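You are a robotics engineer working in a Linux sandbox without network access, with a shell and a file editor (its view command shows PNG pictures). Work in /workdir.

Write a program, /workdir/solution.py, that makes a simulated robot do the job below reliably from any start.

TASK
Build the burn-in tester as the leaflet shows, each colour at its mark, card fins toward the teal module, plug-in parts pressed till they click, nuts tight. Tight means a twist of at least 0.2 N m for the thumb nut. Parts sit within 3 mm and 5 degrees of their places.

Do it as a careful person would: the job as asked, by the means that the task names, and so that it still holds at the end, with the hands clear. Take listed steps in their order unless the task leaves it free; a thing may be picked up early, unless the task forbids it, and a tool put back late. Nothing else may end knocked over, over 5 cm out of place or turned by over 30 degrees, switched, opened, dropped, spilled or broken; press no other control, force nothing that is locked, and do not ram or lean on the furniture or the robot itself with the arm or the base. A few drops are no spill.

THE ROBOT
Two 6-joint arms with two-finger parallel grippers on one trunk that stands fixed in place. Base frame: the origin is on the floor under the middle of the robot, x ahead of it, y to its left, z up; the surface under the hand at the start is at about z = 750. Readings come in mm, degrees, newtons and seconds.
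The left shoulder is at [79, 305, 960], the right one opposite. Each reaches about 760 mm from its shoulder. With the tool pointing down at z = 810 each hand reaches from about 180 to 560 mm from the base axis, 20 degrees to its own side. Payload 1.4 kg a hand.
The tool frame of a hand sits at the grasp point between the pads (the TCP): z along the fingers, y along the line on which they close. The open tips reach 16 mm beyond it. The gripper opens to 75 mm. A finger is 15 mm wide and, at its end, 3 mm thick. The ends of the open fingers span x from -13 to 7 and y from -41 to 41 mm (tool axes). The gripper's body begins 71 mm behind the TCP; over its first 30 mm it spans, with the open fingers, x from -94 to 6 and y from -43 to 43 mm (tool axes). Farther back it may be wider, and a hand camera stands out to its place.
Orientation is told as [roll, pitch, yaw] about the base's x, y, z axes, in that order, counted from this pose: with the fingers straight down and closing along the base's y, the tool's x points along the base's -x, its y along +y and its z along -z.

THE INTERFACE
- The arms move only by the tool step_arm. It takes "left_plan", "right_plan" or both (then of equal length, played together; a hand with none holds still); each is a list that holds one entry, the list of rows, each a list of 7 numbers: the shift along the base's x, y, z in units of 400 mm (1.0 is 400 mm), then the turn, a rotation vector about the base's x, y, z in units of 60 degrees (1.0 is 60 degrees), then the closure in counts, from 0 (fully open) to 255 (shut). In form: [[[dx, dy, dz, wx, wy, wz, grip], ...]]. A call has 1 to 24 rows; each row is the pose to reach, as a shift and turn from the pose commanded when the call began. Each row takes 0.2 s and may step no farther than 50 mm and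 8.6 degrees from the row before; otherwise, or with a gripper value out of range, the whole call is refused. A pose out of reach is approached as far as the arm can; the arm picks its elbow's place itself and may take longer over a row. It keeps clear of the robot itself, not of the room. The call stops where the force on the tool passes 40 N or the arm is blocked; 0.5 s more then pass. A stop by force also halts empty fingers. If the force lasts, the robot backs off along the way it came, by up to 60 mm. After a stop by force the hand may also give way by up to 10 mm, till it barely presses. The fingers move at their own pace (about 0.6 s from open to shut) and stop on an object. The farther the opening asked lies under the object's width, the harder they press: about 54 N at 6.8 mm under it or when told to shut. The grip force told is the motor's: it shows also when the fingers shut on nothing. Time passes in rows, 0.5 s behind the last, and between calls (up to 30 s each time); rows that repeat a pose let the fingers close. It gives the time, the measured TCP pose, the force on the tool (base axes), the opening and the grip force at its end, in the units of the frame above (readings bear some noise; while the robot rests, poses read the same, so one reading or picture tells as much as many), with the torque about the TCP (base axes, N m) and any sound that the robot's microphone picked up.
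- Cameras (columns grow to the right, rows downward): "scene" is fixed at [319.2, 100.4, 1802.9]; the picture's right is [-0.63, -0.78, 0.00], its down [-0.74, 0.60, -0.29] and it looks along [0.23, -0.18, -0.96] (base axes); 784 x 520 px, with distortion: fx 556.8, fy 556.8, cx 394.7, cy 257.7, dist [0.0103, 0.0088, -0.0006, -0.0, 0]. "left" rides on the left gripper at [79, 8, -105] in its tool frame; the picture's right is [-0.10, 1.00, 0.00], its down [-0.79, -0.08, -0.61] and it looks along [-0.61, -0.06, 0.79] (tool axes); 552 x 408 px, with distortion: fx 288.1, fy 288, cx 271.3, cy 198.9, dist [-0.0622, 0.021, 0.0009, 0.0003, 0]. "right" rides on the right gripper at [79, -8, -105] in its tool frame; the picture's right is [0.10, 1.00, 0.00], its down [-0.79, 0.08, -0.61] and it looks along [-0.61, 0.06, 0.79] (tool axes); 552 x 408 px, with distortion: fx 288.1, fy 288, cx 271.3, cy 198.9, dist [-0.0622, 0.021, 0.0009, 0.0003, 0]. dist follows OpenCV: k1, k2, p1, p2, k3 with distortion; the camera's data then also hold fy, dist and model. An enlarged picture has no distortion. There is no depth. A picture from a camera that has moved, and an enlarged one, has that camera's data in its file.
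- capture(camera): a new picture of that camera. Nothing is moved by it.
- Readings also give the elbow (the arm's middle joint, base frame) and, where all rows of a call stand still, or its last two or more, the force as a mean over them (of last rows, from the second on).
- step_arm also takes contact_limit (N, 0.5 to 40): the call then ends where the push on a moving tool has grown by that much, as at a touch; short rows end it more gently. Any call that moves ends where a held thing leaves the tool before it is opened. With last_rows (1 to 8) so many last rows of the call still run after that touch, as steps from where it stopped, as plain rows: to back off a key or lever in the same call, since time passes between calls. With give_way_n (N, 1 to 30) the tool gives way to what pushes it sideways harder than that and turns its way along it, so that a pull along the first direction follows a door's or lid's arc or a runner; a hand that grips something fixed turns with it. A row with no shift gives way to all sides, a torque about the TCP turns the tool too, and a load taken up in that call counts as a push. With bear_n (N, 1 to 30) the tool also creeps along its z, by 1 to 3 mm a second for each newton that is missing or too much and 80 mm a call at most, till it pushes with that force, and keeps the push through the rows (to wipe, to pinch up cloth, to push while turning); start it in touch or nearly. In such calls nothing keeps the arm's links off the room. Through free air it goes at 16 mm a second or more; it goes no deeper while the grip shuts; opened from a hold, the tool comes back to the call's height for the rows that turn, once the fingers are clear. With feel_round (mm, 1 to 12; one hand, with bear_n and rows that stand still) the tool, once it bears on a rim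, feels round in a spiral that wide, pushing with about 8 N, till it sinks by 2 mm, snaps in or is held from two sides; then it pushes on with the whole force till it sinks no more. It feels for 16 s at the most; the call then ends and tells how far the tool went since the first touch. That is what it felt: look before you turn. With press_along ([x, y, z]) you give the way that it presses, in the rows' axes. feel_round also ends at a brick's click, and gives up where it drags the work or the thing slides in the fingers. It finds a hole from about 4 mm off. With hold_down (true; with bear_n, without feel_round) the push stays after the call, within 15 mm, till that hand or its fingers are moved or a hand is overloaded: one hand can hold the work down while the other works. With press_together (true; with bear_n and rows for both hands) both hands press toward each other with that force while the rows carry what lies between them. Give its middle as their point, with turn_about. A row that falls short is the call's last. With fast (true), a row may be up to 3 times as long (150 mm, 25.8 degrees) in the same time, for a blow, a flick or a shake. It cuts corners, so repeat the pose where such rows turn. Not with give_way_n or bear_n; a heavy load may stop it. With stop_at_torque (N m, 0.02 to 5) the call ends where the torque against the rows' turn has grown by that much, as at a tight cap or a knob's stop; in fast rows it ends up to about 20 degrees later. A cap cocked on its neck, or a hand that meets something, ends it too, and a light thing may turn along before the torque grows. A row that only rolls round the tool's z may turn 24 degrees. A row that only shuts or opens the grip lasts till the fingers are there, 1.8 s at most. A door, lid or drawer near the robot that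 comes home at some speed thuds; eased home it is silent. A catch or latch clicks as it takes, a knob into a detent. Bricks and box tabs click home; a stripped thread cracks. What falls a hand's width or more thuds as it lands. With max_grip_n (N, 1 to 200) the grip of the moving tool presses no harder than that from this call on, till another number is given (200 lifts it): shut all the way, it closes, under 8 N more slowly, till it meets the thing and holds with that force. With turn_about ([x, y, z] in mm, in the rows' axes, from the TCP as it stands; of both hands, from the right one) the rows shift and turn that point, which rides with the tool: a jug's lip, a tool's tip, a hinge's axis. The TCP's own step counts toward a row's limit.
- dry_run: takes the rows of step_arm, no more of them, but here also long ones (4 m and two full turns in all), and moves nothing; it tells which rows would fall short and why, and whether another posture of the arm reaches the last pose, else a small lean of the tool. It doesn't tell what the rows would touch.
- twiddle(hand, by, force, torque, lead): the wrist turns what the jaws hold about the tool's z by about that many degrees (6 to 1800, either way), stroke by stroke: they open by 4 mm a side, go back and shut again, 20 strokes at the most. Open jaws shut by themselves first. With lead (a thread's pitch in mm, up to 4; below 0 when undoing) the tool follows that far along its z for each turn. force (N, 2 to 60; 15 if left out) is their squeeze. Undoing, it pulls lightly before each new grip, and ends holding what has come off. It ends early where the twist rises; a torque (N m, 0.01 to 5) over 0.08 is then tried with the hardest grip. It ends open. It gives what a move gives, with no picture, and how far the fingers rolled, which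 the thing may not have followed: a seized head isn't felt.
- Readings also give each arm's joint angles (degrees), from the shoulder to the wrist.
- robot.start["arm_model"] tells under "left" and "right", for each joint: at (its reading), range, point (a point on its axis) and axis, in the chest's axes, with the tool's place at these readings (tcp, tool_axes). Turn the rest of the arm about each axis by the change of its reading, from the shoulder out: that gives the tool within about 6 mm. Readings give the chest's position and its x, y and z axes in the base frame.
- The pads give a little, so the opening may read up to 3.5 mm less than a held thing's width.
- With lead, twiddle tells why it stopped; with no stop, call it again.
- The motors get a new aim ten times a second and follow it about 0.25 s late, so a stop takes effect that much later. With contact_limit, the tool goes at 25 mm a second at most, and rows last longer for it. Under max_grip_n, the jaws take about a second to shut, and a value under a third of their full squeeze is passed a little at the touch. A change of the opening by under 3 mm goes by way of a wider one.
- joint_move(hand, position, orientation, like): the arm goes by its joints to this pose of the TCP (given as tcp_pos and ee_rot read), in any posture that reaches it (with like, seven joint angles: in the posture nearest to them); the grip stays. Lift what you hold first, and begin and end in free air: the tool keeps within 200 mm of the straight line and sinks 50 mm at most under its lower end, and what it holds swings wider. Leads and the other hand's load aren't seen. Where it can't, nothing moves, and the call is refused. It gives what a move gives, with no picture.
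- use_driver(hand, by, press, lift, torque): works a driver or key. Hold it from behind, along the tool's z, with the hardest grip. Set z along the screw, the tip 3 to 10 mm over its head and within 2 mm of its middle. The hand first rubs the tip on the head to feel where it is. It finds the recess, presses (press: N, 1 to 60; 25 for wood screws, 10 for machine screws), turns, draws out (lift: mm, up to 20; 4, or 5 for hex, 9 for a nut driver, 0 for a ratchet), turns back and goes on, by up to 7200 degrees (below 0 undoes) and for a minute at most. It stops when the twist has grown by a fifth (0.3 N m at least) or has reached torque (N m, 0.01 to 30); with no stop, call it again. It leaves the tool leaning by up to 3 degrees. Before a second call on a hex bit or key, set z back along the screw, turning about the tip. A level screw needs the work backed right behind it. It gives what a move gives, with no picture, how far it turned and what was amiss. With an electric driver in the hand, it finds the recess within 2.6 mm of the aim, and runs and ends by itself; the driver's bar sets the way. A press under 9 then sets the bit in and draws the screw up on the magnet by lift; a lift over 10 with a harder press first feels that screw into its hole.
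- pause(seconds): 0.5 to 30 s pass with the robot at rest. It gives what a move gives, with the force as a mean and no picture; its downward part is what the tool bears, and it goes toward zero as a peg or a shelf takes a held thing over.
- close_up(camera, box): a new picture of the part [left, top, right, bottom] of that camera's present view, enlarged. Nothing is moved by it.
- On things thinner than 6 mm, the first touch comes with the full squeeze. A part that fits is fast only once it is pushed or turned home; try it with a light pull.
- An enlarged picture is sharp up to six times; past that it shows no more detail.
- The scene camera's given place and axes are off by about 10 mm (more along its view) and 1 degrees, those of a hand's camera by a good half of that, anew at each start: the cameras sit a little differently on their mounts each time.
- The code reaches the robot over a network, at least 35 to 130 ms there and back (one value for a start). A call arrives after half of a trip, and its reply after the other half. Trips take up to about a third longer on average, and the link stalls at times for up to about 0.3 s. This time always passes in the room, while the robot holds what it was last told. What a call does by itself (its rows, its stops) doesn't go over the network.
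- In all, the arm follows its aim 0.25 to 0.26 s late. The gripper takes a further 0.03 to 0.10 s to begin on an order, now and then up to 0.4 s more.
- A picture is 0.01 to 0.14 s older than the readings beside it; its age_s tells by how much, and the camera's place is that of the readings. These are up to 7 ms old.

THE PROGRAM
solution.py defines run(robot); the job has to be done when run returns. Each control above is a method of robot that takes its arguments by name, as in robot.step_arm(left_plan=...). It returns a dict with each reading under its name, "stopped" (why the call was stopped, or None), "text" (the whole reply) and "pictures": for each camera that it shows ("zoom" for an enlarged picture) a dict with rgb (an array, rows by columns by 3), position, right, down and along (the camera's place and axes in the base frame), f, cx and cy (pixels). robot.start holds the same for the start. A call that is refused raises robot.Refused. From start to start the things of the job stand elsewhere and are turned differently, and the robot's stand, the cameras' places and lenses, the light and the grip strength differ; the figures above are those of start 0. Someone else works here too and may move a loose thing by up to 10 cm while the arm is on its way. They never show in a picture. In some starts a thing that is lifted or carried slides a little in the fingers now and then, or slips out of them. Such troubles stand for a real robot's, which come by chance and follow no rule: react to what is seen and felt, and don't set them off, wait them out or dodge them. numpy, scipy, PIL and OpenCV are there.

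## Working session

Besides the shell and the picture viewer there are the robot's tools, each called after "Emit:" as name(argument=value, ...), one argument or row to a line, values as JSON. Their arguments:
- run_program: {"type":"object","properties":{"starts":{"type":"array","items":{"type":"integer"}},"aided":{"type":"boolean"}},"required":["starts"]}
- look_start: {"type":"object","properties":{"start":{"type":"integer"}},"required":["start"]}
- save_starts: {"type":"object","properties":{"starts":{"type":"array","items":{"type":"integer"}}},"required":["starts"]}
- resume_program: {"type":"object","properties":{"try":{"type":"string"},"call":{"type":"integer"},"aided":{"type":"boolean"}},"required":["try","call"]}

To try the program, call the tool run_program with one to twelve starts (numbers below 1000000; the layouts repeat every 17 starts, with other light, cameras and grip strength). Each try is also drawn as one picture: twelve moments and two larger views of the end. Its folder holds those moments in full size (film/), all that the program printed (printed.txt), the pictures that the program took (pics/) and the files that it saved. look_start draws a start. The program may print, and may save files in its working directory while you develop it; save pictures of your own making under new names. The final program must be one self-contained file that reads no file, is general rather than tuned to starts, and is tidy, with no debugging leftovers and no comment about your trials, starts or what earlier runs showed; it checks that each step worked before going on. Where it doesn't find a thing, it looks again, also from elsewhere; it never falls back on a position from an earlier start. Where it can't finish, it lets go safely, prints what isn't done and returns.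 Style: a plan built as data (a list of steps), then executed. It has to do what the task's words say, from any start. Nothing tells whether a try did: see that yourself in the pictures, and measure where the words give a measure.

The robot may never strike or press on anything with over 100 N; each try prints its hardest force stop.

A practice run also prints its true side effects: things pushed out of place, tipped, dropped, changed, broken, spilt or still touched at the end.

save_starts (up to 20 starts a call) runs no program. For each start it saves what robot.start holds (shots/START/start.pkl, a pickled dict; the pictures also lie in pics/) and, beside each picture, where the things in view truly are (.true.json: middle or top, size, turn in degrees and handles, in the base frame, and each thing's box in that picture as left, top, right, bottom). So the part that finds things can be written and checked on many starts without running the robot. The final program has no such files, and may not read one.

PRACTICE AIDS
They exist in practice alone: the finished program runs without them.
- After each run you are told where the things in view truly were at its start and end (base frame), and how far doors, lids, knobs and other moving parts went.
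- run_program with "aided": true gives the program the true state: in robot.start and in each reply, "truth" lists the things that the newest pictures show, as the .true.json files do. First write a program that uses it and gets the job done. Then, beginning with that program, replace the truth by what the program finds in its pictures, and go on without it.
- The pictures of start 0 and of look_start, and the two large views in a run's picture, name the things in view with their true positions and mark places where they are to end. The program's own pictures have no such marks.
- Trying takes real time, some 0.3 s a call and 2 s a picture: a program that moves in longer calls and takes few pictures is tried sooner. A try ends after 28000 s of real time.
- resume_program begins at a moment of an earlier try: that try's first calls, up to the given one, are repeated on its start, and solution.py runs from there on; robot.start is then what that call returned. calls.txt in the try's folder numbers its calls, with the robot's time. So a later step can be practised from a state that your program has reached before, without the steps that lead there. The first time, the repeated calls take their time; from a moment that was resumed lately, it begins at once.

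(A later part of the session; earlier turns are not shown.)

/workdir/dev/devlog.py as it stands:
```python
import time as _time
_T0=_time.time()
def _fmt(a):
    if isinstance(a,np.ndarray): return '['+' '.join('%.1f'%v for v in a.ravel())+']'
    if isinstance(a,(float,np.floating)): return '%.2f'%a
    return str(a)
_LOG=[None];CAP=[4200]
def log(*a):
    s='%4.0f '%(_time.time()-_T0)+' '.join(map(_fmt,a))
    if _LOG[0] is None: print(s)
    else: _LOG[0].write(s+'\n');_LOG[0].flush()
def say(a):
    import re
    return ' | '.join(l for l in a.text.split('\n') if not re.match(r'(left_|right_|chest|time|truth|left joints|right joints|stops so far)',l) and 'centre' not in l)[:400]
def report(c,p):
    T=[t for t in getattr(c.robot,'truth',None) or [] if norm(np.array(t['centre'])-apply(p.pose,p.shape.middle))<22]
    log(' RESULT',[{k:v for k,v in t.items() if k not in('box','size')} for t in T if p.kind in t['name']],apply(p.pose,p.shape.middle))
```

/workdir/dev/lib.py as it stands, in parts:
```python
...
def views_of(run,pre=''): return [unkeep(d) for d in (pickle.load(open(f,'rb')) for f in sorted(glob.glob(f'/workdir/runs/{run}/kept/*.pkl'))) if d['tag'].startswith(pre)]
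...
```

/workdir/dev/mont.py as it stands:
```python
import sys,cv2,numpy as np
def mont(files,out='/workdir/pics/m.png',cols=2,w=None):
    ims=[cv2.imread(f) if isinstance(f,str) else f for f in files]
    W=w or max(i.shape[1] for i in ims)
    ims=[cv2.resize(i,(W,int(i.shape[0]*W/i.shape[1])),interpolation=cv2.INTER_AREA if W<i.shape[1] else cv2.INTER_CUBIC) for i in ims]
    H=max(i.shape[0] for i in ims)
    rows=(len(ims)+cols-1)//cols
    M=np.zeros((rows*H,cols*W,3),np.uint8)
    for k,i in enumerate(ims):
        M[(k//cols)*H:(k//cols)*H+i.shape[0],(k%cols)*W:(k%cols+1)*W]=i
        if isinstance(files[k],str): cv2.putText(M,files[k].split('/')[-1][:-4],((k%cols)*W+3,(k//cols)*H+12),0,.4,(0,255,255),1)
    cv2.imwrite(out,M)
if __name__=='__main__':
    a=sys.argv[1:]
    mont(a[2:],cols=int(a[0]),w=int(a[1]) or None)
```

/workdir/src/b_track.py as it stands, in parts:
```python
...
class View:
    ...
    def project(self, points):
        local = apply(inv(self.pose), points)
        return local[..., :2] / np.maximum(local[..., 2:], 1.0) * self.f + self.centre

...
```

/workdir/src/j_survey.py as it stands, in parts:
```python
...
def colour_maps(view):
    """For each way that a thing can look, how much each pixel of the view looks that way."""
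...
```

Emit:
run_program(
  starts=[17,18,36,20,22,24,26,29,31,33],
  aided=true,
)

```text
start 17: the program ran to its end; ended at 455 s after 312 calls; force stops 0; side effects: none; picture: runs/034_start17/film.png
truly, at the start (base frame, mm): retaining bar middle [696.0, -336.0, 766.0], turned -83.0 degrees; fan cartridge middle [590.0, 283.0, 784.0], turned -56.0 degrees; fan cartridge middle [643.0, 203.0, 784.0], turned -56.0 degrees; plug-in relay middle [554.0, -280.0, 767.0], turned -127.0 degrees; plug-in relay middle [562.0, -387.0, 767.0], turned -125.0 degrees; power module middle [614.0, -304.0, 763.0], turned -98.0 degrees; network module middle [619.0, -240.0, 763.0], turned -76.0 degrees; red computer card middle [474.0, 170.0, 786.0], turned -90.0 degrees; yellow computer card middle [473.0, 106.0, 786.0], turned -90.0 degrees; green computer card middle [474.0, 234.0, 786.0], turned -90.0 degrees; white computer card middle [473.0, 138.0, 786.0], turned -90.0 degrees; orange computer card middle [474.0, 202.0, 786.0], turned -90.0 degrees; purple blade fuse middle [479.0, -288.0, 764.0], turned -109.0 degrees; orange blade fuse middle [491.0, -254.0, 764.0], turned -109.0 degrees; orange blade fuse middle [467.0, -322.0, 764.0], turned -109.0 degrees; purple blade fuse middle [444.0, -391.0, 764.0], turned -109.0 degrees
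truly, at the end (base frame, mm): retaining bar middle [418.0, -75.0, 834.0], turned -91.0 degrees; fan cartridge middle [590.0, 283.0, 784.0], turned -56.0 degrees; fan cartridge middle [643.0, 203.0, 784.0], turned -56.0 degrees; plug-in relay middle [467.0, 29.0, 780.0], turned -91.0 degrees; plug-in relay middle [462.0, -183.0, 780.0], turned -91.0 degrees; power module middle [364.0, 31.0, 776.0], turned -91.0 degrees; network module middle [359.0, -181.0, 776.0], turned -91.0 degrees; red computer card middle [474.0, 170.0, 786.0], turned -90.0 degrees; yellow computer card middle [473.0, 106.0, 786.0], turned -90.0 degrees; green computer card middle [474.0, 234.0, 786.0], turned -90.0 degrees; white computer card middle [473.0, 138.0, 786.0], turned -90.0 degrees; orange computer card middle [474.0, 202.0, 786.0], turned -90.0 degrees; purple blade fuse middle [479.0, -288.0, 764.0], turned -109.0 degrees; orange blade fuse middle [491.0, -254.0, 764.0], turned -109.0 degrees; orange blade fuse middle [467.0, -322.0, 764.0], turned -109.0 degrees; purple blade fuse middle [444.0, -391.0, 764.0], turned -109.0 degrees
fit relay 2 of 2: the relay is not where it was
fit bar 1 of 1: the bar slipped out of the fingers
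done

start 18: the program ran to its end; ended at 535 s after 339 calls; force stops 0; side effects: none; picture: runs/034_start18/film.png
truly, at the start (base frame, mm): retaining bar middle [644.0, -331.0, 766.0], turned -100.0 degrees; fan cartridge middle [572.0, 279.0, 784.0], turned -86.0 degrees; fan cartridge middle [579.0, 183.0, 784.0], turned -86.0 degrees; plug-in relay middle [466.0, -262.0, 767.0], turned -115.0 degrees; plug-in relay middle [597.0, -463.0, 767.0], turned -89.0 degrees; power module middle [573.0, -285.0, 763.0], turned -95.0 degrees; network module middle [567.0, -225.0, 763.0], turned -88.0 degrees; red computer card middle [435.0, 204.0, 786.0], turned -94.0 degrees; yellow computer card middle [430.0, 140.0, 786.0], turned -94.0 degrees; green computer card middle [439.0, 268.0, 786.0], turned -94.0 degrees; white computer card middle [432.0, 172.0, 786.0], turned -94.0 degrees; orange computer card middle [437.0, 236.0, 786.0], turned -94.0 degrees; purple blade fuse middle [395.0, -208.0, 764.0], turned -104.0 degrees; orange blade fuse middle [404.0, -173.0, 764.0], turned -104.0 degrees; orange blade fuse middle [386.0, -243.0, 764.0], turned -104.0 degrees; purple blade fuse middle [369.0, -313.0, 764.0], turned -104.0 degrees
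truly, at the end (base frame, mm): retaining bar middle [422.0, -24.0, 834.0], turned -89.0 degrees; fan cartridge middle [572.0, 279.0, 784.0], turned -86.0 degrees; fan cartridge middle [579.0, 183.0, 784.0], turned -86.0 degrees; plug-in relay middle [469.0, -129.0, 780.0], turned -89.0 degrees; plug-in relay middle [467.0, 83.0, 780.0], turned -90.0 degrees; power module middle [364.0, 82.0, 776.0], turned -90.0 degrees; network module middle [366.0, -131.0, 776.0], turned -89.0 degrees; red computer card middle [435.0, 204.0, 786.0], turned -94.0 degrees; yellow computer card middle [430.0, 140.0, 786.0], turned -94.0 degrees; green computer card middle [439.0, 268.0, 786.0], turned -94.0 degrees; white computer card middle [432.0, 172.0, 786.0], turned -94.0 degrees; orange computer card middle [437.0, 236.0, 786.0], turned -94.0 degrees; thumb nut middle [701.0, -76.0, 757.0], turned -108.0 degrees; thumb nut middle [728.0, -149.0, 757.0], turned -80.0 degrees; tester chassis middle [411.0, -24.0, 800.0], turned -89.0 degrees; card holder middle [435.0, 206.0, 759.0], turned -94.0 degrees
fit bar 1 of 1: the bar slipped out of the fingers
fit bar 1 of 1: the bar has moved
done

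start 36: the program ran to its end; ended at 539 s after 374 calls; force stops 1, the hardest at 40 N; side effects: none; picture: runs/034_start36/film.png
truly, at the start (base frame, mm): retaining bar middle [645.0, -339.0, 766.0], turned -100.0 degrees; fan cartridge middle [625.0, 235.0, 784.0], turned -57.0 degrees; fan cartridge middle [677.0, 154.0, 784.0], turned -57.0 degrees; plug-in relay middle [520.0, -374.0, 767.0], turned -67.0 degrees; plug-in relay middle [498.0, -297.0, 767.0], turned -82.0 degrees; power module middle [561.0, -308.0, 763.0], turned -87.0 degrees; network module middle [577.0, -222.0, 763.0], turned -90.0 degrees; red computer card middle [411.0, 201.0, 786.0], turned -95.0 degrees; yellow computer card middle [405.0, 138.0, 786.0], turned -95.0 degrees; green computer card middle [417.0, 265.0, 786.0], turned -95.0 degrees; white computer card middle [408.0, 169.0, 786.0], turned -95.0 degrees; orange computer card middle [414.0, 233.0, 786.0], turned -95.0 degrees; purple blade fuse middle [421.0, -207.0, 764.0], turned -89.0 degrees; orange blade fuse middle [421.0, -171.0, 764.0], turned -89.0 degrees; orange blade fuse middle [422.0, -243.0, 764.0], turned -89.0 degrees; purple blade fuse middle [422.0, -315.0, 764.0], turned -89.0 degrees
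truly, at the end (base frame, mm): retaining bar middle [638.0, -340.0, 766.0], turned -98.0 degrees; fan cartridge middle [625.0, 235.0, 784.0], turned -57.0 degrees; fan cartridge middle [677.0, 154.0, 784.0], turned -57.0 degrees; plug-in relay middle [449.0, -130.0, 780.0], turned -90.0 degrees; plug-in relay middle [446.0, 82.0, 780.0], turned -90.0 degrees; power module middle [343.0, 81.0, 776.0], turned -89.0 degrees; network module middle [346.0, -131.0, 776.0], turned -89.0 degrees; red computer card middle [411.0, 201.0, 786.0], turned -95.0 degrees; yellow computer card middle [405.0, 138.0, 786.0], turned -95.0 degrees; green computer card middle [417.0, 265.0, 786.0], turned -95.0 degrees; white computer card middle [408.0, 169.0, 786.0], turned -95.0 degrees; orange computer card middle [414.0, 233.0, 786.0], turned -95.0 degrees; purple blade fuse middle [424.0, -219.0, 764.0], turned -90.0 degrees; orange blade fuse middle [423.0, -183.0, 764.0], turned -90.0 degrees; orange blade fuse middle [423.0, -255.0, 764.0], turned -89.0 degrees; purple blade fuse middle [424.0, -327.0, 764.0], turned -89.0 degrees
fit bar 1 of 1: the bar slipped out of the fingers
fit bar 1 of 1: no hand can bring a bar to its seat
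fit bar 1 of 1: no hand can bring a bar to its seat
fit bar 1 of 1: no hand can bring a bar to its seat
fit bar 1 of 1: no hand can bring a bar to its seat
fit bar 1 of 1: no hand can bring a bar to its seat
fit bar 1 of 1: no hand can bring a bar to its seat
NOT DONE 20 fit bar 1 of 1

start 20: the program ran to its end; ended at 447 s after 310 calls; force stops 0; side effects: none; picture: runs/034_start20/film.png
truly, at the start (base frame, mm): retaining bar middle [652.0, -340.0, 766.0], turned -87.0 degrees; fan cartridge middle [693.0, 201.0, 784.0], turned -95.0 degrees; fan cartridge middle [684.0, 106.0, 784.0], turned -95.0 degrees; plug-in relay middle [545.0, -410.0, 767.0], turned -63.0 degrees; plug-in relay middle [695.0, -491.0, 767.0], turned -97.0 degrees; power module middle [581.0, -343.0, 763.0], turned -82.0 degrees; network module middle [575.0, -286.0, 763.0], turned -102.0 degrees; red computer card middle [539.0, 189.0, 786.0], turned -97.0 degrees; yellow computer card middle [531.0, 126.0, 786.0], turned -97.0 degrees; green computer card middle [546.0, 253.0, 786.0], turned -97.0 degrees; white computer card middle [535.0, 157.0, 786.0], turned -97.0 degrees; orange computer card middle [543.0, 221.0, 786.0], turned -97.0 degrees; purple blade fuse middle [455.0, -319.0, 764.0], turned -91.0 degrees; orange blade fuse middle [456.0, -283.0, 764.0], turned -91.0 degrees; orange blade fuse middle [455.0, -355.0, 764.0], turned -91.0 degrees; purple blade fuse middle [454.0, -427.0, 764.0], turned -91.0 degrees
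truly, at the end (base frame, mm): retaining bar middle [414.0, -69.0, 834.0], turned 87.0 degrees; fan cartridge middle [693.0, 201.0, 784.0], turned -95.0 degrees; fan cartridge middle [684.0, 106.0, 784.0], turned -95.0 degrees; plug-in relay middle [456.0, -177.0, 780.0], turned -93.0 degrees; plug-in relay middle [464.0, 35.0, 780.0], turned -93.0 degrees; power module middle [362.0, 39.0, 776.0], turned -92.0 degrees; network module middle [353.0, -173.0, 776.0], turned -92.0 degrees; red computer card middle [539.0, 189.0, 786.0], turned -97.0 degrees; yellow computer card middle [531.0, 126.0, 786.0], turned -97.0 degrees; green computer card middle [546.0, 253.0, 786.0], turned -97.0 degrees; white computer card middle [535.0, 157.0, 786.0], turned -97.0 degrees; orange computer card middle [543.0, 221.0, 786.0], turned -97.0 degrees; purple blade fuse middle [455.0, -319.0, 764.0], turned -91.0 degrees; orange blade fuse middle [456.0, -283.0, 764.0], turned -91.0 degrees; orange blade fuse middle [455.0, -355.0, 764.0], turned -91.0 degrees; purple blade fuse middle [454.0, -427.0, 764.0], turned -91.0 degrees
fit bar 1 of 1: the bar slipped out of the fingers
done

start 22: the program ran to its end; ended at 926 s after 485 calls; force stops 0; side effects: none; picture: runs/034_start22/film.png
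truly, at the start (base frame, mm): retaining bar middle [644.0, -344.0, 766.0], turned -93.0 degrees; fan cartridge middle [566.0, 256.0, 784.0], turned -60.0 degrees; fan cartridge middle [613.0, 172.0, 784.0], turned -60.0 degrees; plug-in relay middle [563.0, -358.0, 767.0], turned -92.0 degrees; plug-in relay middle [553.0, -451.0, 767.0], turned -50.0 degrees; power module middle [568.0, -285.0, 763.0], turned -89.0 degrees; network module middle [557.0, -220.0, 763.0], turned -94.0 degrees; red computer card middle [407.0, 193.0, 786.0], turned -124.0 degrees; yellow computer card middle [372.0, 140.0, 786.0], turned -124.0 degrees; green computer card middle [443.0, 247.0, 786.0], turned -124.0 degrees; white computer card middle [390.0, 167.0, 786.0], turned -124.0 degrees; orange computer card middle [425.0, 220.0, 786.0], turned -124.0 degrees; purple blade fuse middle [368.0, -256.0, 764.0], turned -65.0 degrees; orange blade fuse middle [353.0, -223.0, 764.0], turned -65.0 degrees; orange blade fuse middle [383.0, -288.0, 764.0], turned -65.0 degrees; purple blade fuse middle [413.0, -354.0, 764.0], turned -65.0 degrees
truly, at the end (base frame, mm): retaining bar middle [344.0, -308.0, 754.0], turned 126.0 degrees; fan cartridge middle [566.0, 256.0, 784.0], turned -60.0 degrees; fan cartridge middle [613.0, 172.0, 784.0], turned -60.0 degrees; plug-in relay middle [452.0, -153.0, 780.0], turned -91.0 degrees; plug-in relay middle [452.0, 59.0, 780.0], turned -90.0 degrees; power module middle [349.0, 59.0, 776.0], turned -90.0 degrees; network module middle [348.0, -153.0, 777.0], turned -90.0 degrees; red computer card middle [407.0, 193.0, 786.0], turned -124.0 degrees; yellow computer card middle [372.0, 140.0, 786.0], turned -124.0 degrees; green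 computer card middle [443.0, 247.0, 786.0], turned -124.0 degrees; white computer card middle [390.0, 167.0, 786.0], turned -124.0 degrees; orange computer card middle [425.0, 220.0, 786.0], turned -124.0 degrees; purple blade fuse middle [368.0, -256.0, 764.0], turned -65.0 degrees; orange blade fuse middle [353.0, -223.0, 764.0], turned -65.0 degrees; orange blade fuse middle [383.0, -288.0, 764.0], turned -65.0 degrees; purple blade fuse middle [413.0, -354.0, 764.0], turned -65.0 degrees
fit bar 1 of 1: the bar slipped out of the fingers
fit bar 1 of 1: the bar has moved
fit bar 1 of 1: the bar has moved
fit bar 1 of 1: the bar has moved
fit bar 1 of 1: the fingers missed the bar
fit bar 1 of 1: the bar has moved
fit bar 1 of 1: the bar has moved
NOT DONE 20 fit bar 1 of 1

start 24: the program ran to its end; ended at 372 s after 245 calls; force stops 0; side effects: none; picture: runs/034_start24/film.png
truly, at the start (base frame, mm): retaining bar middle [649.0, -316.0, 766.0], turned -104.0 degrees; fan cartridge middle [620.0, 235.0, 784.0], turned -81.0 degrees; fan cartridge middle [636.0, 140.0, 784.0], turned -81.0 degrees; plug-in relay middle [493.0, -287.0, 767.0], turned -83.0 degrees; plug-in relay middle [464.0, -446.0, 767.0], turned -80.0 degrees; power module middle [562.0, -303.0, 763.0], turned -97.0 degrees; network module middle [560.0, -222.0, 763.0], turned -87.0 degrees; red computer card middle [431.0, 206.0, 786.0], turned -95.0 degrees; yellow computer card middle [425.0, 143.0, 786.0], turned -95.0 degrees; green computer card middle [437.0, 270.0, 786.0], turned -95.0 degrees; white computer card middle [428.0, 174.0, 786.0], turned -95.0 degrees; orange computer card middle [434.0, 238.0, 786.0], turned -95.0 degrees; purple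 blade fuse middle [389.0, -241.0, 764.0], turned -111.0 degrees; orange blade fuse middle [402.0, -208.0, 764.0], turned -111.0 degrees; orange blade fuse middle [376.0, -275.0, 764.0], turned -111.0 degrees; purple blade fuse middle [350.0, -342.0, 764.0], turned -111.0 degrees
truly, at the end (base frame, mm): retaining bar middle [405.0, -32.0, 834.0], turned -90.0 degrees; fan cartridge middle [620.0, 235.0, 784.0], turned -81.0 degrees; fan cartridge middle [636.0, 140.0, 784.0], turned -81.0 degrees; plug-in relay middle [452.0, 73.0, 780.0], turned -90.0 degrees; power module middle [349.0, 73.0, 776.0], turned -91.0 degrees; network module middle [347.0, -139.0, 776.0], turned -90.0 degrees; red computer card middle [431.0, 206.0, 786.0], turned -95.0 degrees; yellow computer card middle [425.0, 143.0, 786.0], turned -95.0 degrees; green computer card middle [437.0, 270.0, 786.0], turned -95.0 degrees; white computer card middle [428.0, 174.0, 786.0], turned -95.0 degrees; orange computer card middle [434.0, 238.0, 786.0], turned -95.0 degrees; purple blade fuse middle [350.0, -342.0, 764.0], turned -111.0 degrees; orange blade fuse middle [363.0, -309.0, 764.0], turned -111.0 degrees; thumb nut middle [695.0, -188.0, 757.0], turned -95.0 degrees; thumb nut middle [739.0, -179.0, 757.0], turned -116.0 degrees; tester chassis middle [393.0, -33.0, 800.0], turned -90.0 degrees
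fit bar 1 of 1: the bar slipped out of the fingers
done

start 26: the program ran to its end; ended at 451 s after 300 calls; force stops 0; side effects: none; picture: runs/034_start26/film.png
truly, at the start (base frame, mm): retaining bar middle [659.0, -384.0, 766.0], turned -98.0 degrees; fan cartridge middle [677.0, 210.0, 784.0], turned -103.0 degrees; fan cartridge middle [656.0, 117.0, 784.0], turned -103.0 degrees; plug-in relay middle [599.0, -412.0, 767.0], turned -99.0 degrees; plug-in relay middle [543.0, -434.0, 767.0], turned -85.0 degrees; power module middle [558.0, -333.0, 763.0], turned -107.0 degrees; network module middle [558.0, -268.0, 763.0], turned -85.0 degrees; red computer card middle [528.0, 185.0, 786.0], turned -105.0 degrees; yellow computer card middle [511.0, 123.0, 786.0], turned -105.0 degrees; green computer card middle [544.0, 247.0, 786.0], turned -105.0 degrees; white computer card middle [519.0, 154.0, 786.0], turned -105.0 degrees; orange computer card middle [536.0, 216.0, 786.0], turned -105.0 degrees; purple blade fuse middle [448.0, -318.0, 764.0], turned -70.0 degrees; orange blade fuse middle [436.0, -284.0, 764.0], turned -70.0 degrees; orange blade fuse middle [460.0, -352.0, 764.0], turned -70.0 degrees; purple blade fuse middle [485.0, -420.0, 764.0], turned -70.0 degrees
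truly, at the end (base frame, mm): retaining bar middle [652.0, -384.0, 766.0], turned -96.0 degrees; fan cartridge middle [677.0, 210.0, 784.0], turned -103.0 degrees; fan cartridge middle [656.0, 117.0, 784.0], turned -103.0 degrees; plug-in relay middle [459.0, 35.0, 780.0], turned -93.0 degrees; plug-in relay middle [450.0, -177.0, 780.0], turned -92.0 degrees; power module middle [356.0, 39.0, 776.0], turned -93.0 degrees; network module middle [347.0, -173.0, 776.0], turned -93.0 degrees; red computer card middle [528.0, 185.0, 786.0], turned -105.0 degrees; yellow computer card middle [511.0, 123.0, 786.0], turned -105.0 degrees; green computer card middle [544.0, 247.0, 786.0], turned -105.0 degrees; white computer card middle [519.0, 154.0, 786.0], turned -105.0 degrees; orange computer card middle [536.0, 216.0, 786.0], turned -105.0 degrees; purple blade fuse middle [448.0, -318.0, 764.0], turned -70.0 degrees; orange blade fuse middle [436.0, -284.0, 764.0], turned -70.0 degrees; orange blade fuse middle [460.0, -352.0, 764.0], turned -70.0 degrees; purple blade fuse middle [485.0, -420.0, 764.0], turned -70.0 degrees
fit bar 1 of 1: the bar slipped out of the fingers
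fit bar 1 of 1: no hand can bring a bar to its seat
fit bar 1 of 1: no hand can bring a bar to its seat
fit bar 1 of 1: no hand can bring a bar to its seat
fit bar 1 of 1: no hand can bring a bar to its seat
fit bar 1 of 1: no hand can bring a bar to its seat
fit bar 1 of 1: no hand can bring a bar to its seat
NOT DONE 20 fit bar 1 of 1

start 29: the program ran to its end; ended at 367 s after 264 calls; force stops 0; side effects: none; picture: runs/034_start29/film.png
truly, at the start (base frame, mm): retaining bar middle [650.0, -400.0, 766.0], turned -96.0 degrees; fan cartridge middle [663.0, 245.0, 784.0], turned -101.0 degrees; fan cartridge middle [645.0, 151.0, 784.0], turned -101.0 degrees; plug-in relay middle [585.0, -418.0, 767.0], turned -110.0 degrees; plug-in relay middle [492.0, -456.0, 767.0], turned -105.0 degrees; power module middle [569.0, -352.0, 763.0], turned -87.0 degrees; network module middle [574.0, -280.0, 763.0], turned -94.0 degrees; red computer card middle [492.0, 169.0, 786.0], turned -86.0 degrees; yellow computer card middle [496.0, 105.0, 786.0], turned -86.0 degrees; green computer card middle [488.0, 233.0, 786.0], turned -86.0 degrees; white computer card middle [494.0, 137.0, 786.0], turned -86.0 degrees; orange computer card middle [490.0, 201.0, 786.0], turned -86.0 degrees; purple blade fuse middle [375.0, -318.0, 764.0], turned -64.0 degrees; orange blade fuse middle [359.0, -286.0, 764.0], turned -64.0 degrees; orange blade fuse middle [391.0, -351.0, 764.0], turned -64.0 degrees; purple blade fuse middle [423.0, -415.0, 764.0], turned -64.0 degrees
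truly, at the end (base frame, mm): retaining bar middle [611.0, -396.0, 754.0], turned -96.0 degrees; fan cartridge middle [663.0, 245.0, 784.0], turned -101.0 degrees; fan cartridge middle [645.0, 151.0, 784.0], turned -101.0 degrees; plug-in relay middle [458.0, 25.0, 780.0], turned -92.0 degrees; plug-in relay middle [453.0, -187.0, 780.0], turned -92.0 degrees; power module middle [355.0, 28.0, 776.0], turned -92.0 degrees; network module middle [349.0, -184.0, 776.0], turned -92.0 degrees; red computer card middle [492.0, 169.0, 786.0], turned -86.0 degrees; yellow computer card middle [496.0, 105.0, 786.0], turned -86.0 degrees; green computer card middle [488.0, 233.0, 786.0], turned -86.0 degrees; white computer card middle [494.0, 137.0, 786.0], turned -86.0 degrees; orange computer card middle [490.0, 201.0, 786.0], turned -86.0 degrees; purple blade fuse middle [375.0, -318.0, 764.0], turned -64.0 degrees; orange blade fuse middle [359.0, -286.0, 764.0], turned -64.0 degrees; orange blade fuse middle [391.0, -351.0, 764.0], turned -64.0 degrees; purple blade fuse middle [423.0, -415.0, 764.0], turned -64.0 degrees
fit bar 1 of 1: the bar slipped out of the fingers
fit bar 1 of 1: no hand can bring a bar to its seat
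fit bar 1 of 1: no hand can bring a bar to its seat
fit bar 1 of 1: no hand can bring a bar to its seat
fit bar 1 of 1: no hand can bring a bar to its seat
fit bar 1 of 1: no hand can bring a bar to its seat
fit bar 1 of 1: no hand can bring a bar to its seat
NOT DONE 20 fit bar 1 of 1

start 31: the program ran to its end; ended at 465 s after 300 calls; force stops 0; side effects: none; picture: runs/034_start31/film.png
truly, at the start (base frame, mm): retaining bar middle [659.0, -374.0, 766.0], turned -83.0 degrees; fan cartridge middle [683.0, 207.0, 784.0], turned -99.0 degrees; fan cartridge middle [668.0, 112.0, 784.0], turned -99.0 degrees; plug-in relay middle [534.0, -411.0, 767.0], turned -123.0 degrees; plug-in relay middle [524.0, -511.0, 767.0], turned -76.0 degrees; power module middle [558.0, -339.0, 763.0], turned -80.0 degrees; network module middle [589.0, -283.0, 763.0], turned -93.0 degrees; red computer card middle [483.0, 186.0, 786.0], turned -127.0 degrees; yellow computer card middle [444.0, 135.0, 786.0], turned -127.0 degrees; green computer card middle [521.0, 237.0, 786.0], turned -127.0 degrees; white computer card middle [463.0, 161.0, 786.0], turned -127.0 degrees; orange computer card middle [502.0, 212.0, 786.0], turned -127.0 degrees; purple blade fuse middle [436.0, -320.0, 764.0], turned -110.0 degrees; orange blade fuse middle [448.0, -286.0, 764.0], turned -110.0 degrees; orange blade fuse middle [424.0, -354.0, 764.0], turned -110.0 degrees; purple blade fuse middle [399.0, -422.0, 764.0], turned -110.0 degrees
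truly, at the end (base frame, mm): retaining bar middle [659.0, -374.0, 766.0], turned -83.0 degrees; fan cartridge middle [683.0, 207.0, 784.0], turned -99.0 degrees; fan cartridge middle [668.0, 112.0, 784.0], turned -99.0 degrees; plug-in relay middle [455.0, -180.0, 780.0], turned -94.0 degrees; plug-in relay middle [469.0, 31.0, 780.0], turned -94.0 degrees; power module middle [366.0, 38.0, 776.0], turned -93.0 degrees; network module middle [352.0, -173.0, 776.0], turned -94.0 degrees; red computer card middle [483.0, 186.0, 786.0], turned -127.0 degrees; yellow computer card middle [444.0, 135.0, 786.0], turned -127.0 degrees; green computer card middle [521.0, 237.0, 786.0], turned -127.0 degrees; white computer card middle [463.0, 161.0, 786.0], turned -127.0 degrees; orange computer card middle [502.0, 212.0, 786.0], turned -127.0 degrees; purple blade fuse middle [436.0, -320.0, 764.0], turned -110.0 degrees; orange blade fuse middle [448.0, -286.0, 764.0], turned -110.0 degrees; orange blade fuse middle [424.0, -354.0, 764.0], turned -110.0 degrees; purple blade fuse middle [399.0, -422.0, 764.0], turned -110.0 degrees
fit bar 1 of 1: the bar has moved
fit bar 1 of 1: the bar has moved
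fit bar 1 of 1: no hand can bring a bar to its seat
fit bar 1 of 1: no hand can bring a bar to its seat
fit bar 1 of 1: no hand can bring a bar to its seat
fit bar 1 of 1: no hand can bring a bar to its seat
fit bar 1 of 1: no hand can bring a bar to its seat
NOT DONE 20 fit bar 1 of 1

start 33: the program ran to its end; ended at 367 s after 267 calls; force stops 0; side effects: none; picture: runs/034_start33/film.png
truly, at the start (base frame, mm): retaining bar middle [672.0, -398.0, 766.0], turned -91.0 degrees; fan cartridge middle [634.0, 212.0, 784.0], turned -73.0 degrees; fan cartridge middle [662.0, 120.0, 784.0], turned -73.0 degrees; plug-in relay middle [625.0, -386.0, 767.0], turned -97.0 degrees; plug-in relay middle [570.0, -466.0, 767.0], turned -100.0 degrees; power module middle [561.0, -354.0, 763.0], turned -99.0 degrees; network module middle [568.0, -265.0, 763.0], turned -90.0 degrees; red computer card middle [516.0, 184.0, 786.0], turned -86.0 degrees; yellow computer card middle [520.0, 120.0, 786.0], turned -86.0 degrees; green computer card middle [511.0, 248.0, 786.0], turned -86.0 degrees; white computer card middle [518.0, 152.0, 786.0], turned -86.0 degrees; orange computer card middle [514.0, 216.0, 786.0], turned -86.0 degrees; purple blade fuse middle [474.0, -318.0, 764.0], turned -97.0 degrees; orange blade fuse middle [479.0, -282.0, 764.0], turned -97.0 degrees; orange blade fuse middle [470.0, -354.0, 764.0], turned -97.0 degrees; purple blade fuse middle [461.0, -425.0, 764.0], turned -97.0 degrees
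truly, at the end (base frame, mm): retaining bar middle [404.0, -79.0, 834.0], turned -94.0 degrees; fan cartridge middle [634.0, 212.0, 784.0], turned -73.0 degrees; fan cartridge middle [662.0, 120.0, 784.0], turned -73.0 degrees; plug-in relay middle [457.0, 24.0, 780.0], turned -94.0 degrees; plug-in relay middle [444.0, -188.0, 780.0], turned -93.0 degrees; power module middle [355.0, 30.0, 776.0], turned -94.0 degrees; network module middle [341.0, -182.0, 776.0], turned -93.0 degrees; red computer card middle [516.0, 184.0, 786.0], turned -86.0 degrees; yellow computer card middle [520.0, 120.0, 786.0], turned -86.0 degrees; green computer card middle [511.0, 248.0, 786.0], turned -86.0 degrees; white computer card middle [518.0, 152.0, 786.0], turned -86.0 degrees; orange computer card middle [514.0, 216.0, 786.0], turned -86.0 degrees; purple blade fuse middle [474.0, -318.0, 764.0], turned -97.0 degrees; orange blade fuse middle [479.0, -282.0, 764.0], turned -97.0 degrees; orange blade fuse middle [470.0, -354.0, 764.0], turned -97.0 degrees; purple blade fuse middle [461.0, -425.0, 764.0], turned -97.0 degrees
fit bar 1 of 1: the bar slipped out of the fingers
done
```

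```bash
cd /workdir/runs; for s in 31 36 26 29; do echo "=== $s"; sed -n '/STEP 20/,$p' 034_start$s/log.txt | grep -v -E "miss |resync|locate (chassis|card|fan|fuse|nut|relay)|anyhow" | cut -c1-170 | head -24; done
```

```text
=== 31
 504 #### STEP 20 fit bar 1 of 1
 504 CHECKPOINT 20 188
 505 == stage bar right 0 -21 [350.0 -340.0 0.0 0.0 0.0 165.0]
 515 inspect bar right 0.85 224 [8.2 9.1 -0.9 1.4 -0.3 0.9]
 515 TROUBLE fit bar 1 of 1 the bar has moved
 557   locate bar rest 0.94 0.91 0.94 466 [657.7 -373.6 -1.5 -0.1 -0.4 7.2]
 564 == stage bar right 0 -21 [350.0 -340.0 0.0 0.0 0.0 165.0]
 572 inspect bar right 0.56 154 [6.0 10.3 -0.7 0.4 0.2 1.9]
 572 TROUBLE fit bar 1 of 1 the bar has moved
 609   locate bar rest 0.95 0.91 0.94 464 [657.6 -373.5 -1.4 -0.1 -0.4 7.2]
 623  spots bar 0.38 [789.4 -321.5 759.5] 0.30 [669.0 -449.4 759.5] 0.26 [787.1 -230.1 759.5] 0.15 [779.4 -70.6 759.5]
 765  spots bar 0.35 [664.6 -288.5 759.5] 0.17 [581.0 -263.6 759.5] 0.04 [514.6 -162.1 759.5]
 812  FOUND bar 2.05 [651.3 -358.2 788.7] [0.5 -0.7 0.6]
 821 TROUBLE fit bar 1 of 1 no hand can bring a bar to its seat
 850 TROUBLE fit bar 1 of 1 no hand can bring a bar to its seat
 878 TROUBLE fit bar 1 of 1 no hand can bring a bar to its seat
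 907 TROUBLE fit bar 1 of 1 no hand can bring a bar to its seat
 938 TROUBLE fit bar 1 of 1 no hand can bring a bar to its seat
 938 CHECKPOINT fail20 298
=== 36
 481 #### STEP 20 fit bar 1 of 1
 481 CHECKPOINT 20 188
 488 == stage bar right 0 -21 [560.0 -130.0 0.0 0.0 0.0 180.0]
 498 inspect bar right 0.87 273 [0.2 -3.3 -0.8 0.2 -0.0 -0.0]
 502  at [1.2 1.0 1.7 -0.1 0.0 -0.1] [-4.9 1.1 1.1]
 505  gripped [-0.3 0.1 2.4 -0.2 0.1 0.0] 22.70
 507 DROP at row 0
 509 TROUBLE fit bar 1 of 1 the bar slipped out of the fingers
 589  spots bar 0.25 [676.6 -433.7 759.5] 0.25 [568.1 -422.1 759.5] 0.04 [529.2 191.5 759.5] 0.11 [834.4 99.5 759.5]
 716  spots bar 0.27 [744.3 -318.5 759.5] 0.17 [521.4 -442.2 759.5] 0.04 [527.9 -82.3 759.5] -0.06 [379.9 -200.6 759.5]
 781  FOUND bar 2.34 [769.5 -260.0 769.2] [-0.6 -0.0 0.8]
 793 TROUBLE fit bar 1 of 1 no hand can bring a bar to its seat
 846 TROUBLE fit bar 1 of 1 no hand can bring a bar to its seat
 895 TROUBLE fit bar 1 of 1 no hand can bring a bar to its seat
 942 TROUBLE fit bar 1 of 1 no hand can bring a bar to its seat
 992 TROUBLE fit bar 1 of 1 no hand can bring a bar to its seat
1037 TROUBLE fit bar 1 of 1 no hand can bring a bar to its seat
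1037 CHECKPOINT fail20 369
=== 26
 462 #### STEP 20 fit bar 1 of 1
 462 CHECKPOINT 20 175
 465 == stage bar right 12 -21 [380.0 -340.0 0.0 -0.0 -0.0 -165.0]
 474 inspect bar right 0.82 269 [1.3 0.2 1.1 -0.1 -0.3 0.2]
 478  at [0.9 -0.7 2.2 -0.0 -0.2 0.1] [-14.2 1.8 1.3]
 480  gripped [1.6 -0.1 2.5 0.1 -0.4 -0.3] 22.70
 482 DROP at row 0
 484 TROUBLE fit bar 1 of 1 the bar slipped out of the fingers
 542  spots bar 0.37 [663.1 -381.5 759.5] 0.14 [818.1 -191.6 759.5] 0.06 [394.8 -311.2 759.5] 0.02 [535.3 172.8 759.5]
 634  spots bar 0.31 [670.7 -325.3 759.5] 0.08 [794.4 129.9 759.5] 0.05 [516.6 -160.4 759.5]
 692  spots bar 0.31 [789.0 -76.9 759.5] 0.25 [825.5 -164.5 759.5] 0.04 [601.4 28.9 759.5] -0.08 [532.5 -351.9 759.5]
 761  FOUND bar 2.26 [754.2 -108.2 798.9] [0.6 0.4 0.7]
 774 TROUBLE fit bar 1 of 1 no hand can bring a bar to its seat
 805 TROUBLE fit bar 1 of 1 no hand can bring a bar to its seat
 834 TROUBLE fit bar 1 of 1 no hand can bring a bar to its seat
 862 TROUBLE fit bar 1 of 1 no hand can bring a bar to its seat
 893 TROUBLE fit bar 1 of 1 no hand can bring a bar to its seat
 921 TROUBLE fit bar 1 of 1 no hand can bring a bar to its seat
 921 CHECKPOINT fail20 298
=== 29
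 478 #### STEP 20 fit bar 1 of 1
 478 CHECKPOINT 20 181
 480 == stage bar right 0 -21 [290.0 -340.0 0.0 0.0 0.0 0.0]
 488 inspect bar right 0.89 282 [0.2 -0.1 -1.1 0.1 -0.1 0.2]
 492  at [0.4 1.1 2.6 -0.0 -0.3 0.0] [-8.7 1.1 1.1]
 494  gripped [0.6 0.2 2.9 0.0 -0.2 0.0] 22.80
 496 DROP at row 2
 499 TROUBLE fit bar 1 of 1 the bar slipped out of the fingers
 536   locate bar rest 0.94 0.95 1.00 237 [646.5 -404.9 -1.1 -0.0 0.0 -6.5]
 551  spots bar 0.63 [606.0 -401.1 759.5] 0.05 [813.4 -14.8 759.5] 0.04 [575.6 105.4 759.5] 0.04 [284.0 -223.3 759.5]
 573  FOUND bar 3.23 [609.4 -403.0 757.8] [0.5 0.0 0.9]
 584 TROUBLE fit bar 1 of 1 no hand can bring a bar to its seat
 615   locate bar rest 0.94 0.95 1.00 238 [646.3 -404.5 -0.3 0.0 -0.0 -6.5]
 621 TROUBLE fit bar 1 of 1 no hand can bring a bar to its seat
 662   locate bar rest 0.94 0.95 1.00 237 [646.3 -404.5 -0.2 0.0 -0.0 -6.5]
 668 TROUBLE fit bar 1 of 1 no hand can bring a bar to its seat
 703   locate bar rest 0.94 0.95 1.00 240 [646.3 -404.5 -0.2 0.0 -0.0 -6.5]
 710 TROUBLE fit bar 1 of 1 no hand can bring a bar to its seat
 744   locate bar rest 0.94 0.95 1.00 238 [646.3 -404.5 -0.2 0.0 0.0 -6.5]
 753 TROUBLE fit bar 1 of 1 no hand can bring a bar to its seat
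 775   locate bar rest 0.94 0.95 1.00 238 [646.3 -404.5 -0.2 0.0 0.0 -6.5]
 784 TROUBLE fit bar 1 of 1 no hand can bring a bar to its seat
 784 CHECKPOINT fail20 262
```

```bash
cd /workdir/runs; for s in 22 18; do echo "=== $s"; sed -n '/STEP 20/,$p' 034_start$s/log.txt | grep -v -E "miss |resync|locate |anyhow|spots" | cut -c1-150 | head -42; done; grep -h "locate bar" 034_start31/log.txt | cut -c1-120 | head
```

```text
=== 22
 474 #### STEP 20 fit bar 1 of 1
 474 CHECKPOINT 20 183
 479 == stage bar right 0 -19 [320.0 -340.0 0.0 -0.0 -0.0 -165.0]
 487 inspect bar right 0.96 267 [-3.2 -6.1 -1.2 0.2 0.1 -0.1]
 492  at [1.6 0.0 1.2 -0.0 0.1 -0.0] [-2.5 0.2 1.2]
 497  gripped [1.8 -0.4 2.8 0.2 -0.6 -0.1] 22.60
 502  lifted 22.60
 517  set down [-1.5 0.0 5.0 0.2 0.4 0.2] [0.6 -0.1 5.9] 22.60
 521 ==  bar right 22 12 6.22
 524 inspect bar right 0.93 222 [-0.2 -0.7 -0.9 -1.2 -0.3 0.5]
 528  at [0.1 -0.1 1.4 -0.0 -0.0 0.0] [-4.6 1.8 3.2]
 529  gripped [-4.7 -0.5 1.5 -0.4 0.7 0.2] 21.30
 531  lifted 21.30
 532 DROP at row 4
 535 TROUBLE fit bar 1 of 1 the bar slipped out of the fingers
 662  FOUND bar 2.27 [337.6 -336.4 792.5] [-0.2 0.1 1.0]
 672 ==  bar left 22 54 68.63
 683 inspect bar left 0.38 72 [-3.9 12.9 -5.3 1.2 1.7 -0.5]
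 689 inspect bar left 0.57 70 [25.4 8.4 0.0 0.7 4.7 6.4]
 689 TROUBLE fit bar 1 of 1 the bar has moved
 823  FOUND bar 1.93 [343.6 -342.1 781.6] [-0.1 0.3 1.0]
 834 == stage bar right 12 0 [320.0 -340.0 0.0 0.0 0.0 15.0]
 839 inspect bar right 0.86 169 [-14.3 26.2 -6.0 -10.1 -5.5 -2.1]
 839 TROUBLE fit bar 1 of 1 the bar has moved
 913  FOUND bar 2.06 [337.8 -334.8 782.9] [-0.2 0.3 1.0]
 924 == stage bar right 12 0 [320.0 -340.0 0.0 0.0 0.0 15.0]
 929 inspect bar right 0.80 164 [-9.2 20.0 -5.9 -7.5 -8.3 -1.7]
 929 TROUBLE fit bar 1 of 1 the bar has moved
 998  FOUND bar 2.17 [338.4 -329.0 765.1] [-0.4 -0.2 0.9]
1008 ==  bar right 22 12 0.00
1013 inspect bar right 0.55 128 [-4.3 -1.1 -0.8 -0.0 0.6 3.9]
1017  at [-2.5 -1.0 -1.5 -0.1 0.4 -0.0] [-1.8 0.9 0.4]
1021  gripped [-1.5 1.3 -0.9 0.1 0.4 0.1] 0.00
1021 TROUBLE fit bar 1 of 1 the fingers missed the bar
1122  FOUND bar 2.06 [341.0 -327.9 782.9] [0.0 -0.2 1.0]
1131 ==  bar right 22 12 0.00
1134 inspect bar right 0.81 167 [-10.0 18.0 -7.7 -10.0 -3.8 0.4]
1134 TROUBLE fit bar 1 of 1 the bar has moved
1459  FOUND bar 2.11 [321.1 -301.7 784.0] [-0.2 0.0 1.0]
1470 ==  bar left 22 51 19.50
1482 inspect bar left 0.57 160 [14.4 -5.2 -18.5 3.5 -8.1 -0.5]
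1482 TROUBLE fit bar 1 of 1 the bar has moved
=== 18
 484 #### STEP 20 fit bar 1 of 1
 484 CHECKPOINT 20 191
 491 == stage bar right 0 -16 [560.0 -130.0 0.0 0.0 0.0 180.0]
 502 inspect bar right 0.88 185 [3.1 -2.2 -0.9 0.7 -0.6 1.1]
 506  at [2.7 -0.7 0.7 -0.0 -0.1 0.0] [-14.6 0.9 1.3]
 511  gripped [1.0 -0.5 0.8 0.1 -0.2 -0.2] 22.70
 511 DROP at row 2
 514 TROUBLE fit bar 1 of 1 the bar slipped out of the fingers
 748  FOUND bar 2.66 [636.3 -346.4 771.5] [-0.0 0.0 1.0]
 773 == stage bar right 24 -16 [560.0 -100.0 0.0 0.0 0.0 180.0]
 784 inspect bar right 0.89 217 [-2.2 2.6 -2.0 -0.1 1.1 0.4]
 787  at [-0.5 -1.2 -0.1 -0.1 -0.0 0.1] [-6.7 1.0 2.1]
 788  gripped [0.6 -1.1 0.1 -0.0 -0.2 -0.3] 22.40
 792  lifted 22.40
 799  set down [-2.7 -1.2 5.0 -0.3 0.3 -0.5] [5.0 1.0 3.9] 22.40
 803 ==  bar right 22 0 35.51
 813 inspect bar right 0.71 53 [15.1 1.4 0.0 0.0 1.1 -1.7]
 813 TROUBLE fit bar 1 of 1 the bar has moved
 873  FOUND bar 3.08 [554.7 -100.0 762.0] [0.0 -0.0 1.0]
 881 ==  bar right 22 30 9.50
 887 inspect bar right 0.86 217 [2.2 -0.4 -4.7 -0.7 -0.1 0.4]
 890  at [0.1 -1.4 1.2 -0.1 0.1 -0.0] [0.8 0.4 0.4]
 893  gripped [2.7 0.9 4.7 0.2 -0.5 0.1] 20.90
 895  lifted 20.90
 899  in hand 0.80 133 [-0.8 -0.4 0.4 0.2 -0.4 -0.1]
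 900 right chassis 0.90 527 [-7.9 -0.9 -2.3 -0.2 0.6 0.0] 27.06
 905  in hand 0.85 145 [-0.9 -0.0 1.2 0.1 -0.5 -0.2]
 906 right chassis 0.90 517 [3.6 2.3 1.1 0.3 -0.1 -0.1] 26.60
 913  settled [0.0 0.0 0.0] [0.1 2.0 25.1 0.2 -0.4 -0.0]
 916  in [0.5 2.0 18.6 0.4 -0.3 0.1] [-3.1 -1.4 2.1]
 920  in hand 0.92 159 [-0.7 -0.0 0.6 -0.1 -0.2 -0.1]
 920 right chassis 0.94 512 [1.1 0.2 0.4 0.2 -0.0 -0.1] 2.90
 928  settled [0.0 0.0 0.0] [-0.6 0.4 21.0 0.2 -0.1 -0.0]
 930  in [0.0 -2.5 8.5 -0.7 -0.1 -0.0] [3.0 2.1 1.0]
 932  down [0.1 -1.0 1.7 0.0 -0.2 -0.1] [0.9 0.6 0.5] 4
 936  laid [0.1 -1.9 0.9 0.1 -0.3 0.1]
 936  hops 1
 940 right chassis 0.90 625 [1.1 0.4 0.8 0.2 0.0 -0.1] 3.11
 940  SEATED bar 1.00 [-0.2 -0.1 -0.9 0.8 0.3 0.1]
 940  RESULT [{'name': 'retaining bar', 'centre': [422.0, -24.0, 834.0], 'yaw': -89.0, 'tilt': 0, 'foot_top_z': [829.0, 838.0]}] [409.4 -30.6 834.1]
 126   locate bar rest 0.74 0.91 0.95 465 [657.4 -373.2 -0.8 -0.1 -0.4 7.2]
 223   locate bar rest 0.94 0.92 0.93 463 [657.4 -373.2 -0.8 -0.1 -0.4 7.2]
 557   locate bar rest 0.94 0.91 0.94 466 [657.7 -373.6 -1.5 -0.1 -0.4 7.2]
 609   locate bar rest 0.95 0.91 0.94 464 [657.6 -373.5 -1.4 -0.1 -0.4 7.2]
```

```bash
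cd /workdir; cat > /tmp/b1.py <<'E'
from lib import *
ims=[]
for s in (17,18,20,22,24,26,29,31,33,36):
    v=views_of('034_start%d'%s,'whole for bar')[0];m=colour_maps(v)
    t=[q for w in views_of('034_start%d'%s,'examine bar')[:6] for q in (w.d.get('truth') or []) if 'bar' in q['name'] and 'ret' in q['name']]
    print(s,t[:1])
    c=v.project(np.array([t[0]['centre']],float))[0].astype(int) if t else v.project(np.array([[640,-340,760.]]))[0].astype(int)
    cr=lambda im:cv2.resize(cv2.getRectSubPix(im,(140,110),tuple(map(float,c))),None,fx=2,fy=2,interpolation=cv2.INTER_CUBIC)
    g=(np.dstack([m['grey'],m['wood']*.4,m['dark']])*255).astype(np.uint8)
    ims.append(np.vstack([cr(v.rgb[...,::-1].copy()),cr(g)]))
cv2.imwrite('/workdir/pics/m.png',np.vstack([np.hstack(ims[:5]),np.hstack(ims[5:])]))
E
dev/py /tmp/b1.py | cut -c1-230
```

```text
17 [{'name': 'retaining bar', 'centre': [391.0, -341.0, 754.0], 'size': [180.0, 22.0, 9.0], 'yaw': 76.0, 'tilt': 0, 'foot_top_z': [750.0, 759.0]}]
18 [{'name': 'retaining bar', 'centre': [650.0, -332.0, 766.0], 'size': [180.0, 22.0, 9.0], 'yaw': -99.0, 'tilt': 0, 'foot_top_z': [762.0, 771.0]}]
20 [{'name': 'retaining bar', 'centre': [388.0, -336.0, 754.0], 'size': [180.0, 22.0, 9.0], 'yaw': -91.0, 'tilt': 0, 'foot_top_z': [750.0, 759.0]}]
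22 [{'name': 'retaining bar', 'centre': [340.0, -312.0, 754.0], 'size': [180.0, 22.0, 9.0], 'yaw': 125.0, 'tilt': 0, 'foot_top_z': [750.0, 759.0]}]
24 [{'name': 'retaining bar', 'centre': [649.0, -316.0, 766.0], 'size': [180.0, 22.0, 9.0], 'yaw': -103.0, 'tilt': 0, 'foot_top_z': [762.0, 771.0]}]
26 [{'name': 'retaining bar', 'centre': [652.0, -384.0, 766.0], 'size': [180.0, 22.0, 9.0], 'yaw': -96.0, 'tilt': 0, 'foot_top_z': [762.0, 771.0]}]
29 [{'name': 'retaining bar', 'centre': [611.0, -396.0, 754.0], 'size': [180.0, 22.0, 9.0], 'yaw': -96.0, 'tilt': 0, 'foot_top_z': [750.0, 759.0]}]
31 [{'name': 'retaining bar', 'centre': [659.0, -374.0, 766.0], 'size': [180.0, 22.0, 9.0], 'yaw': -83.0, 'tilt': 0, 'foot_top_z': [762.0, 771.0]}]
33 [{'name': 'retaining bar', 'centre': [609.0, -391.0, 754.0], 'size': [180.0, 22.0, 9.0], 'yaw': -85.0, 'tilt': 0, 'foot_top_z': [750.0, 759.0]}]
36 [{'name': 'retaining bar', 'centre': [638.0, -340.0, 766.0], 'size': [180.0, 22.0, 9.0], 'yaw': -98.0, 'tilt': 0, 'foot_top_z': [762.0, 771.0]}]
```

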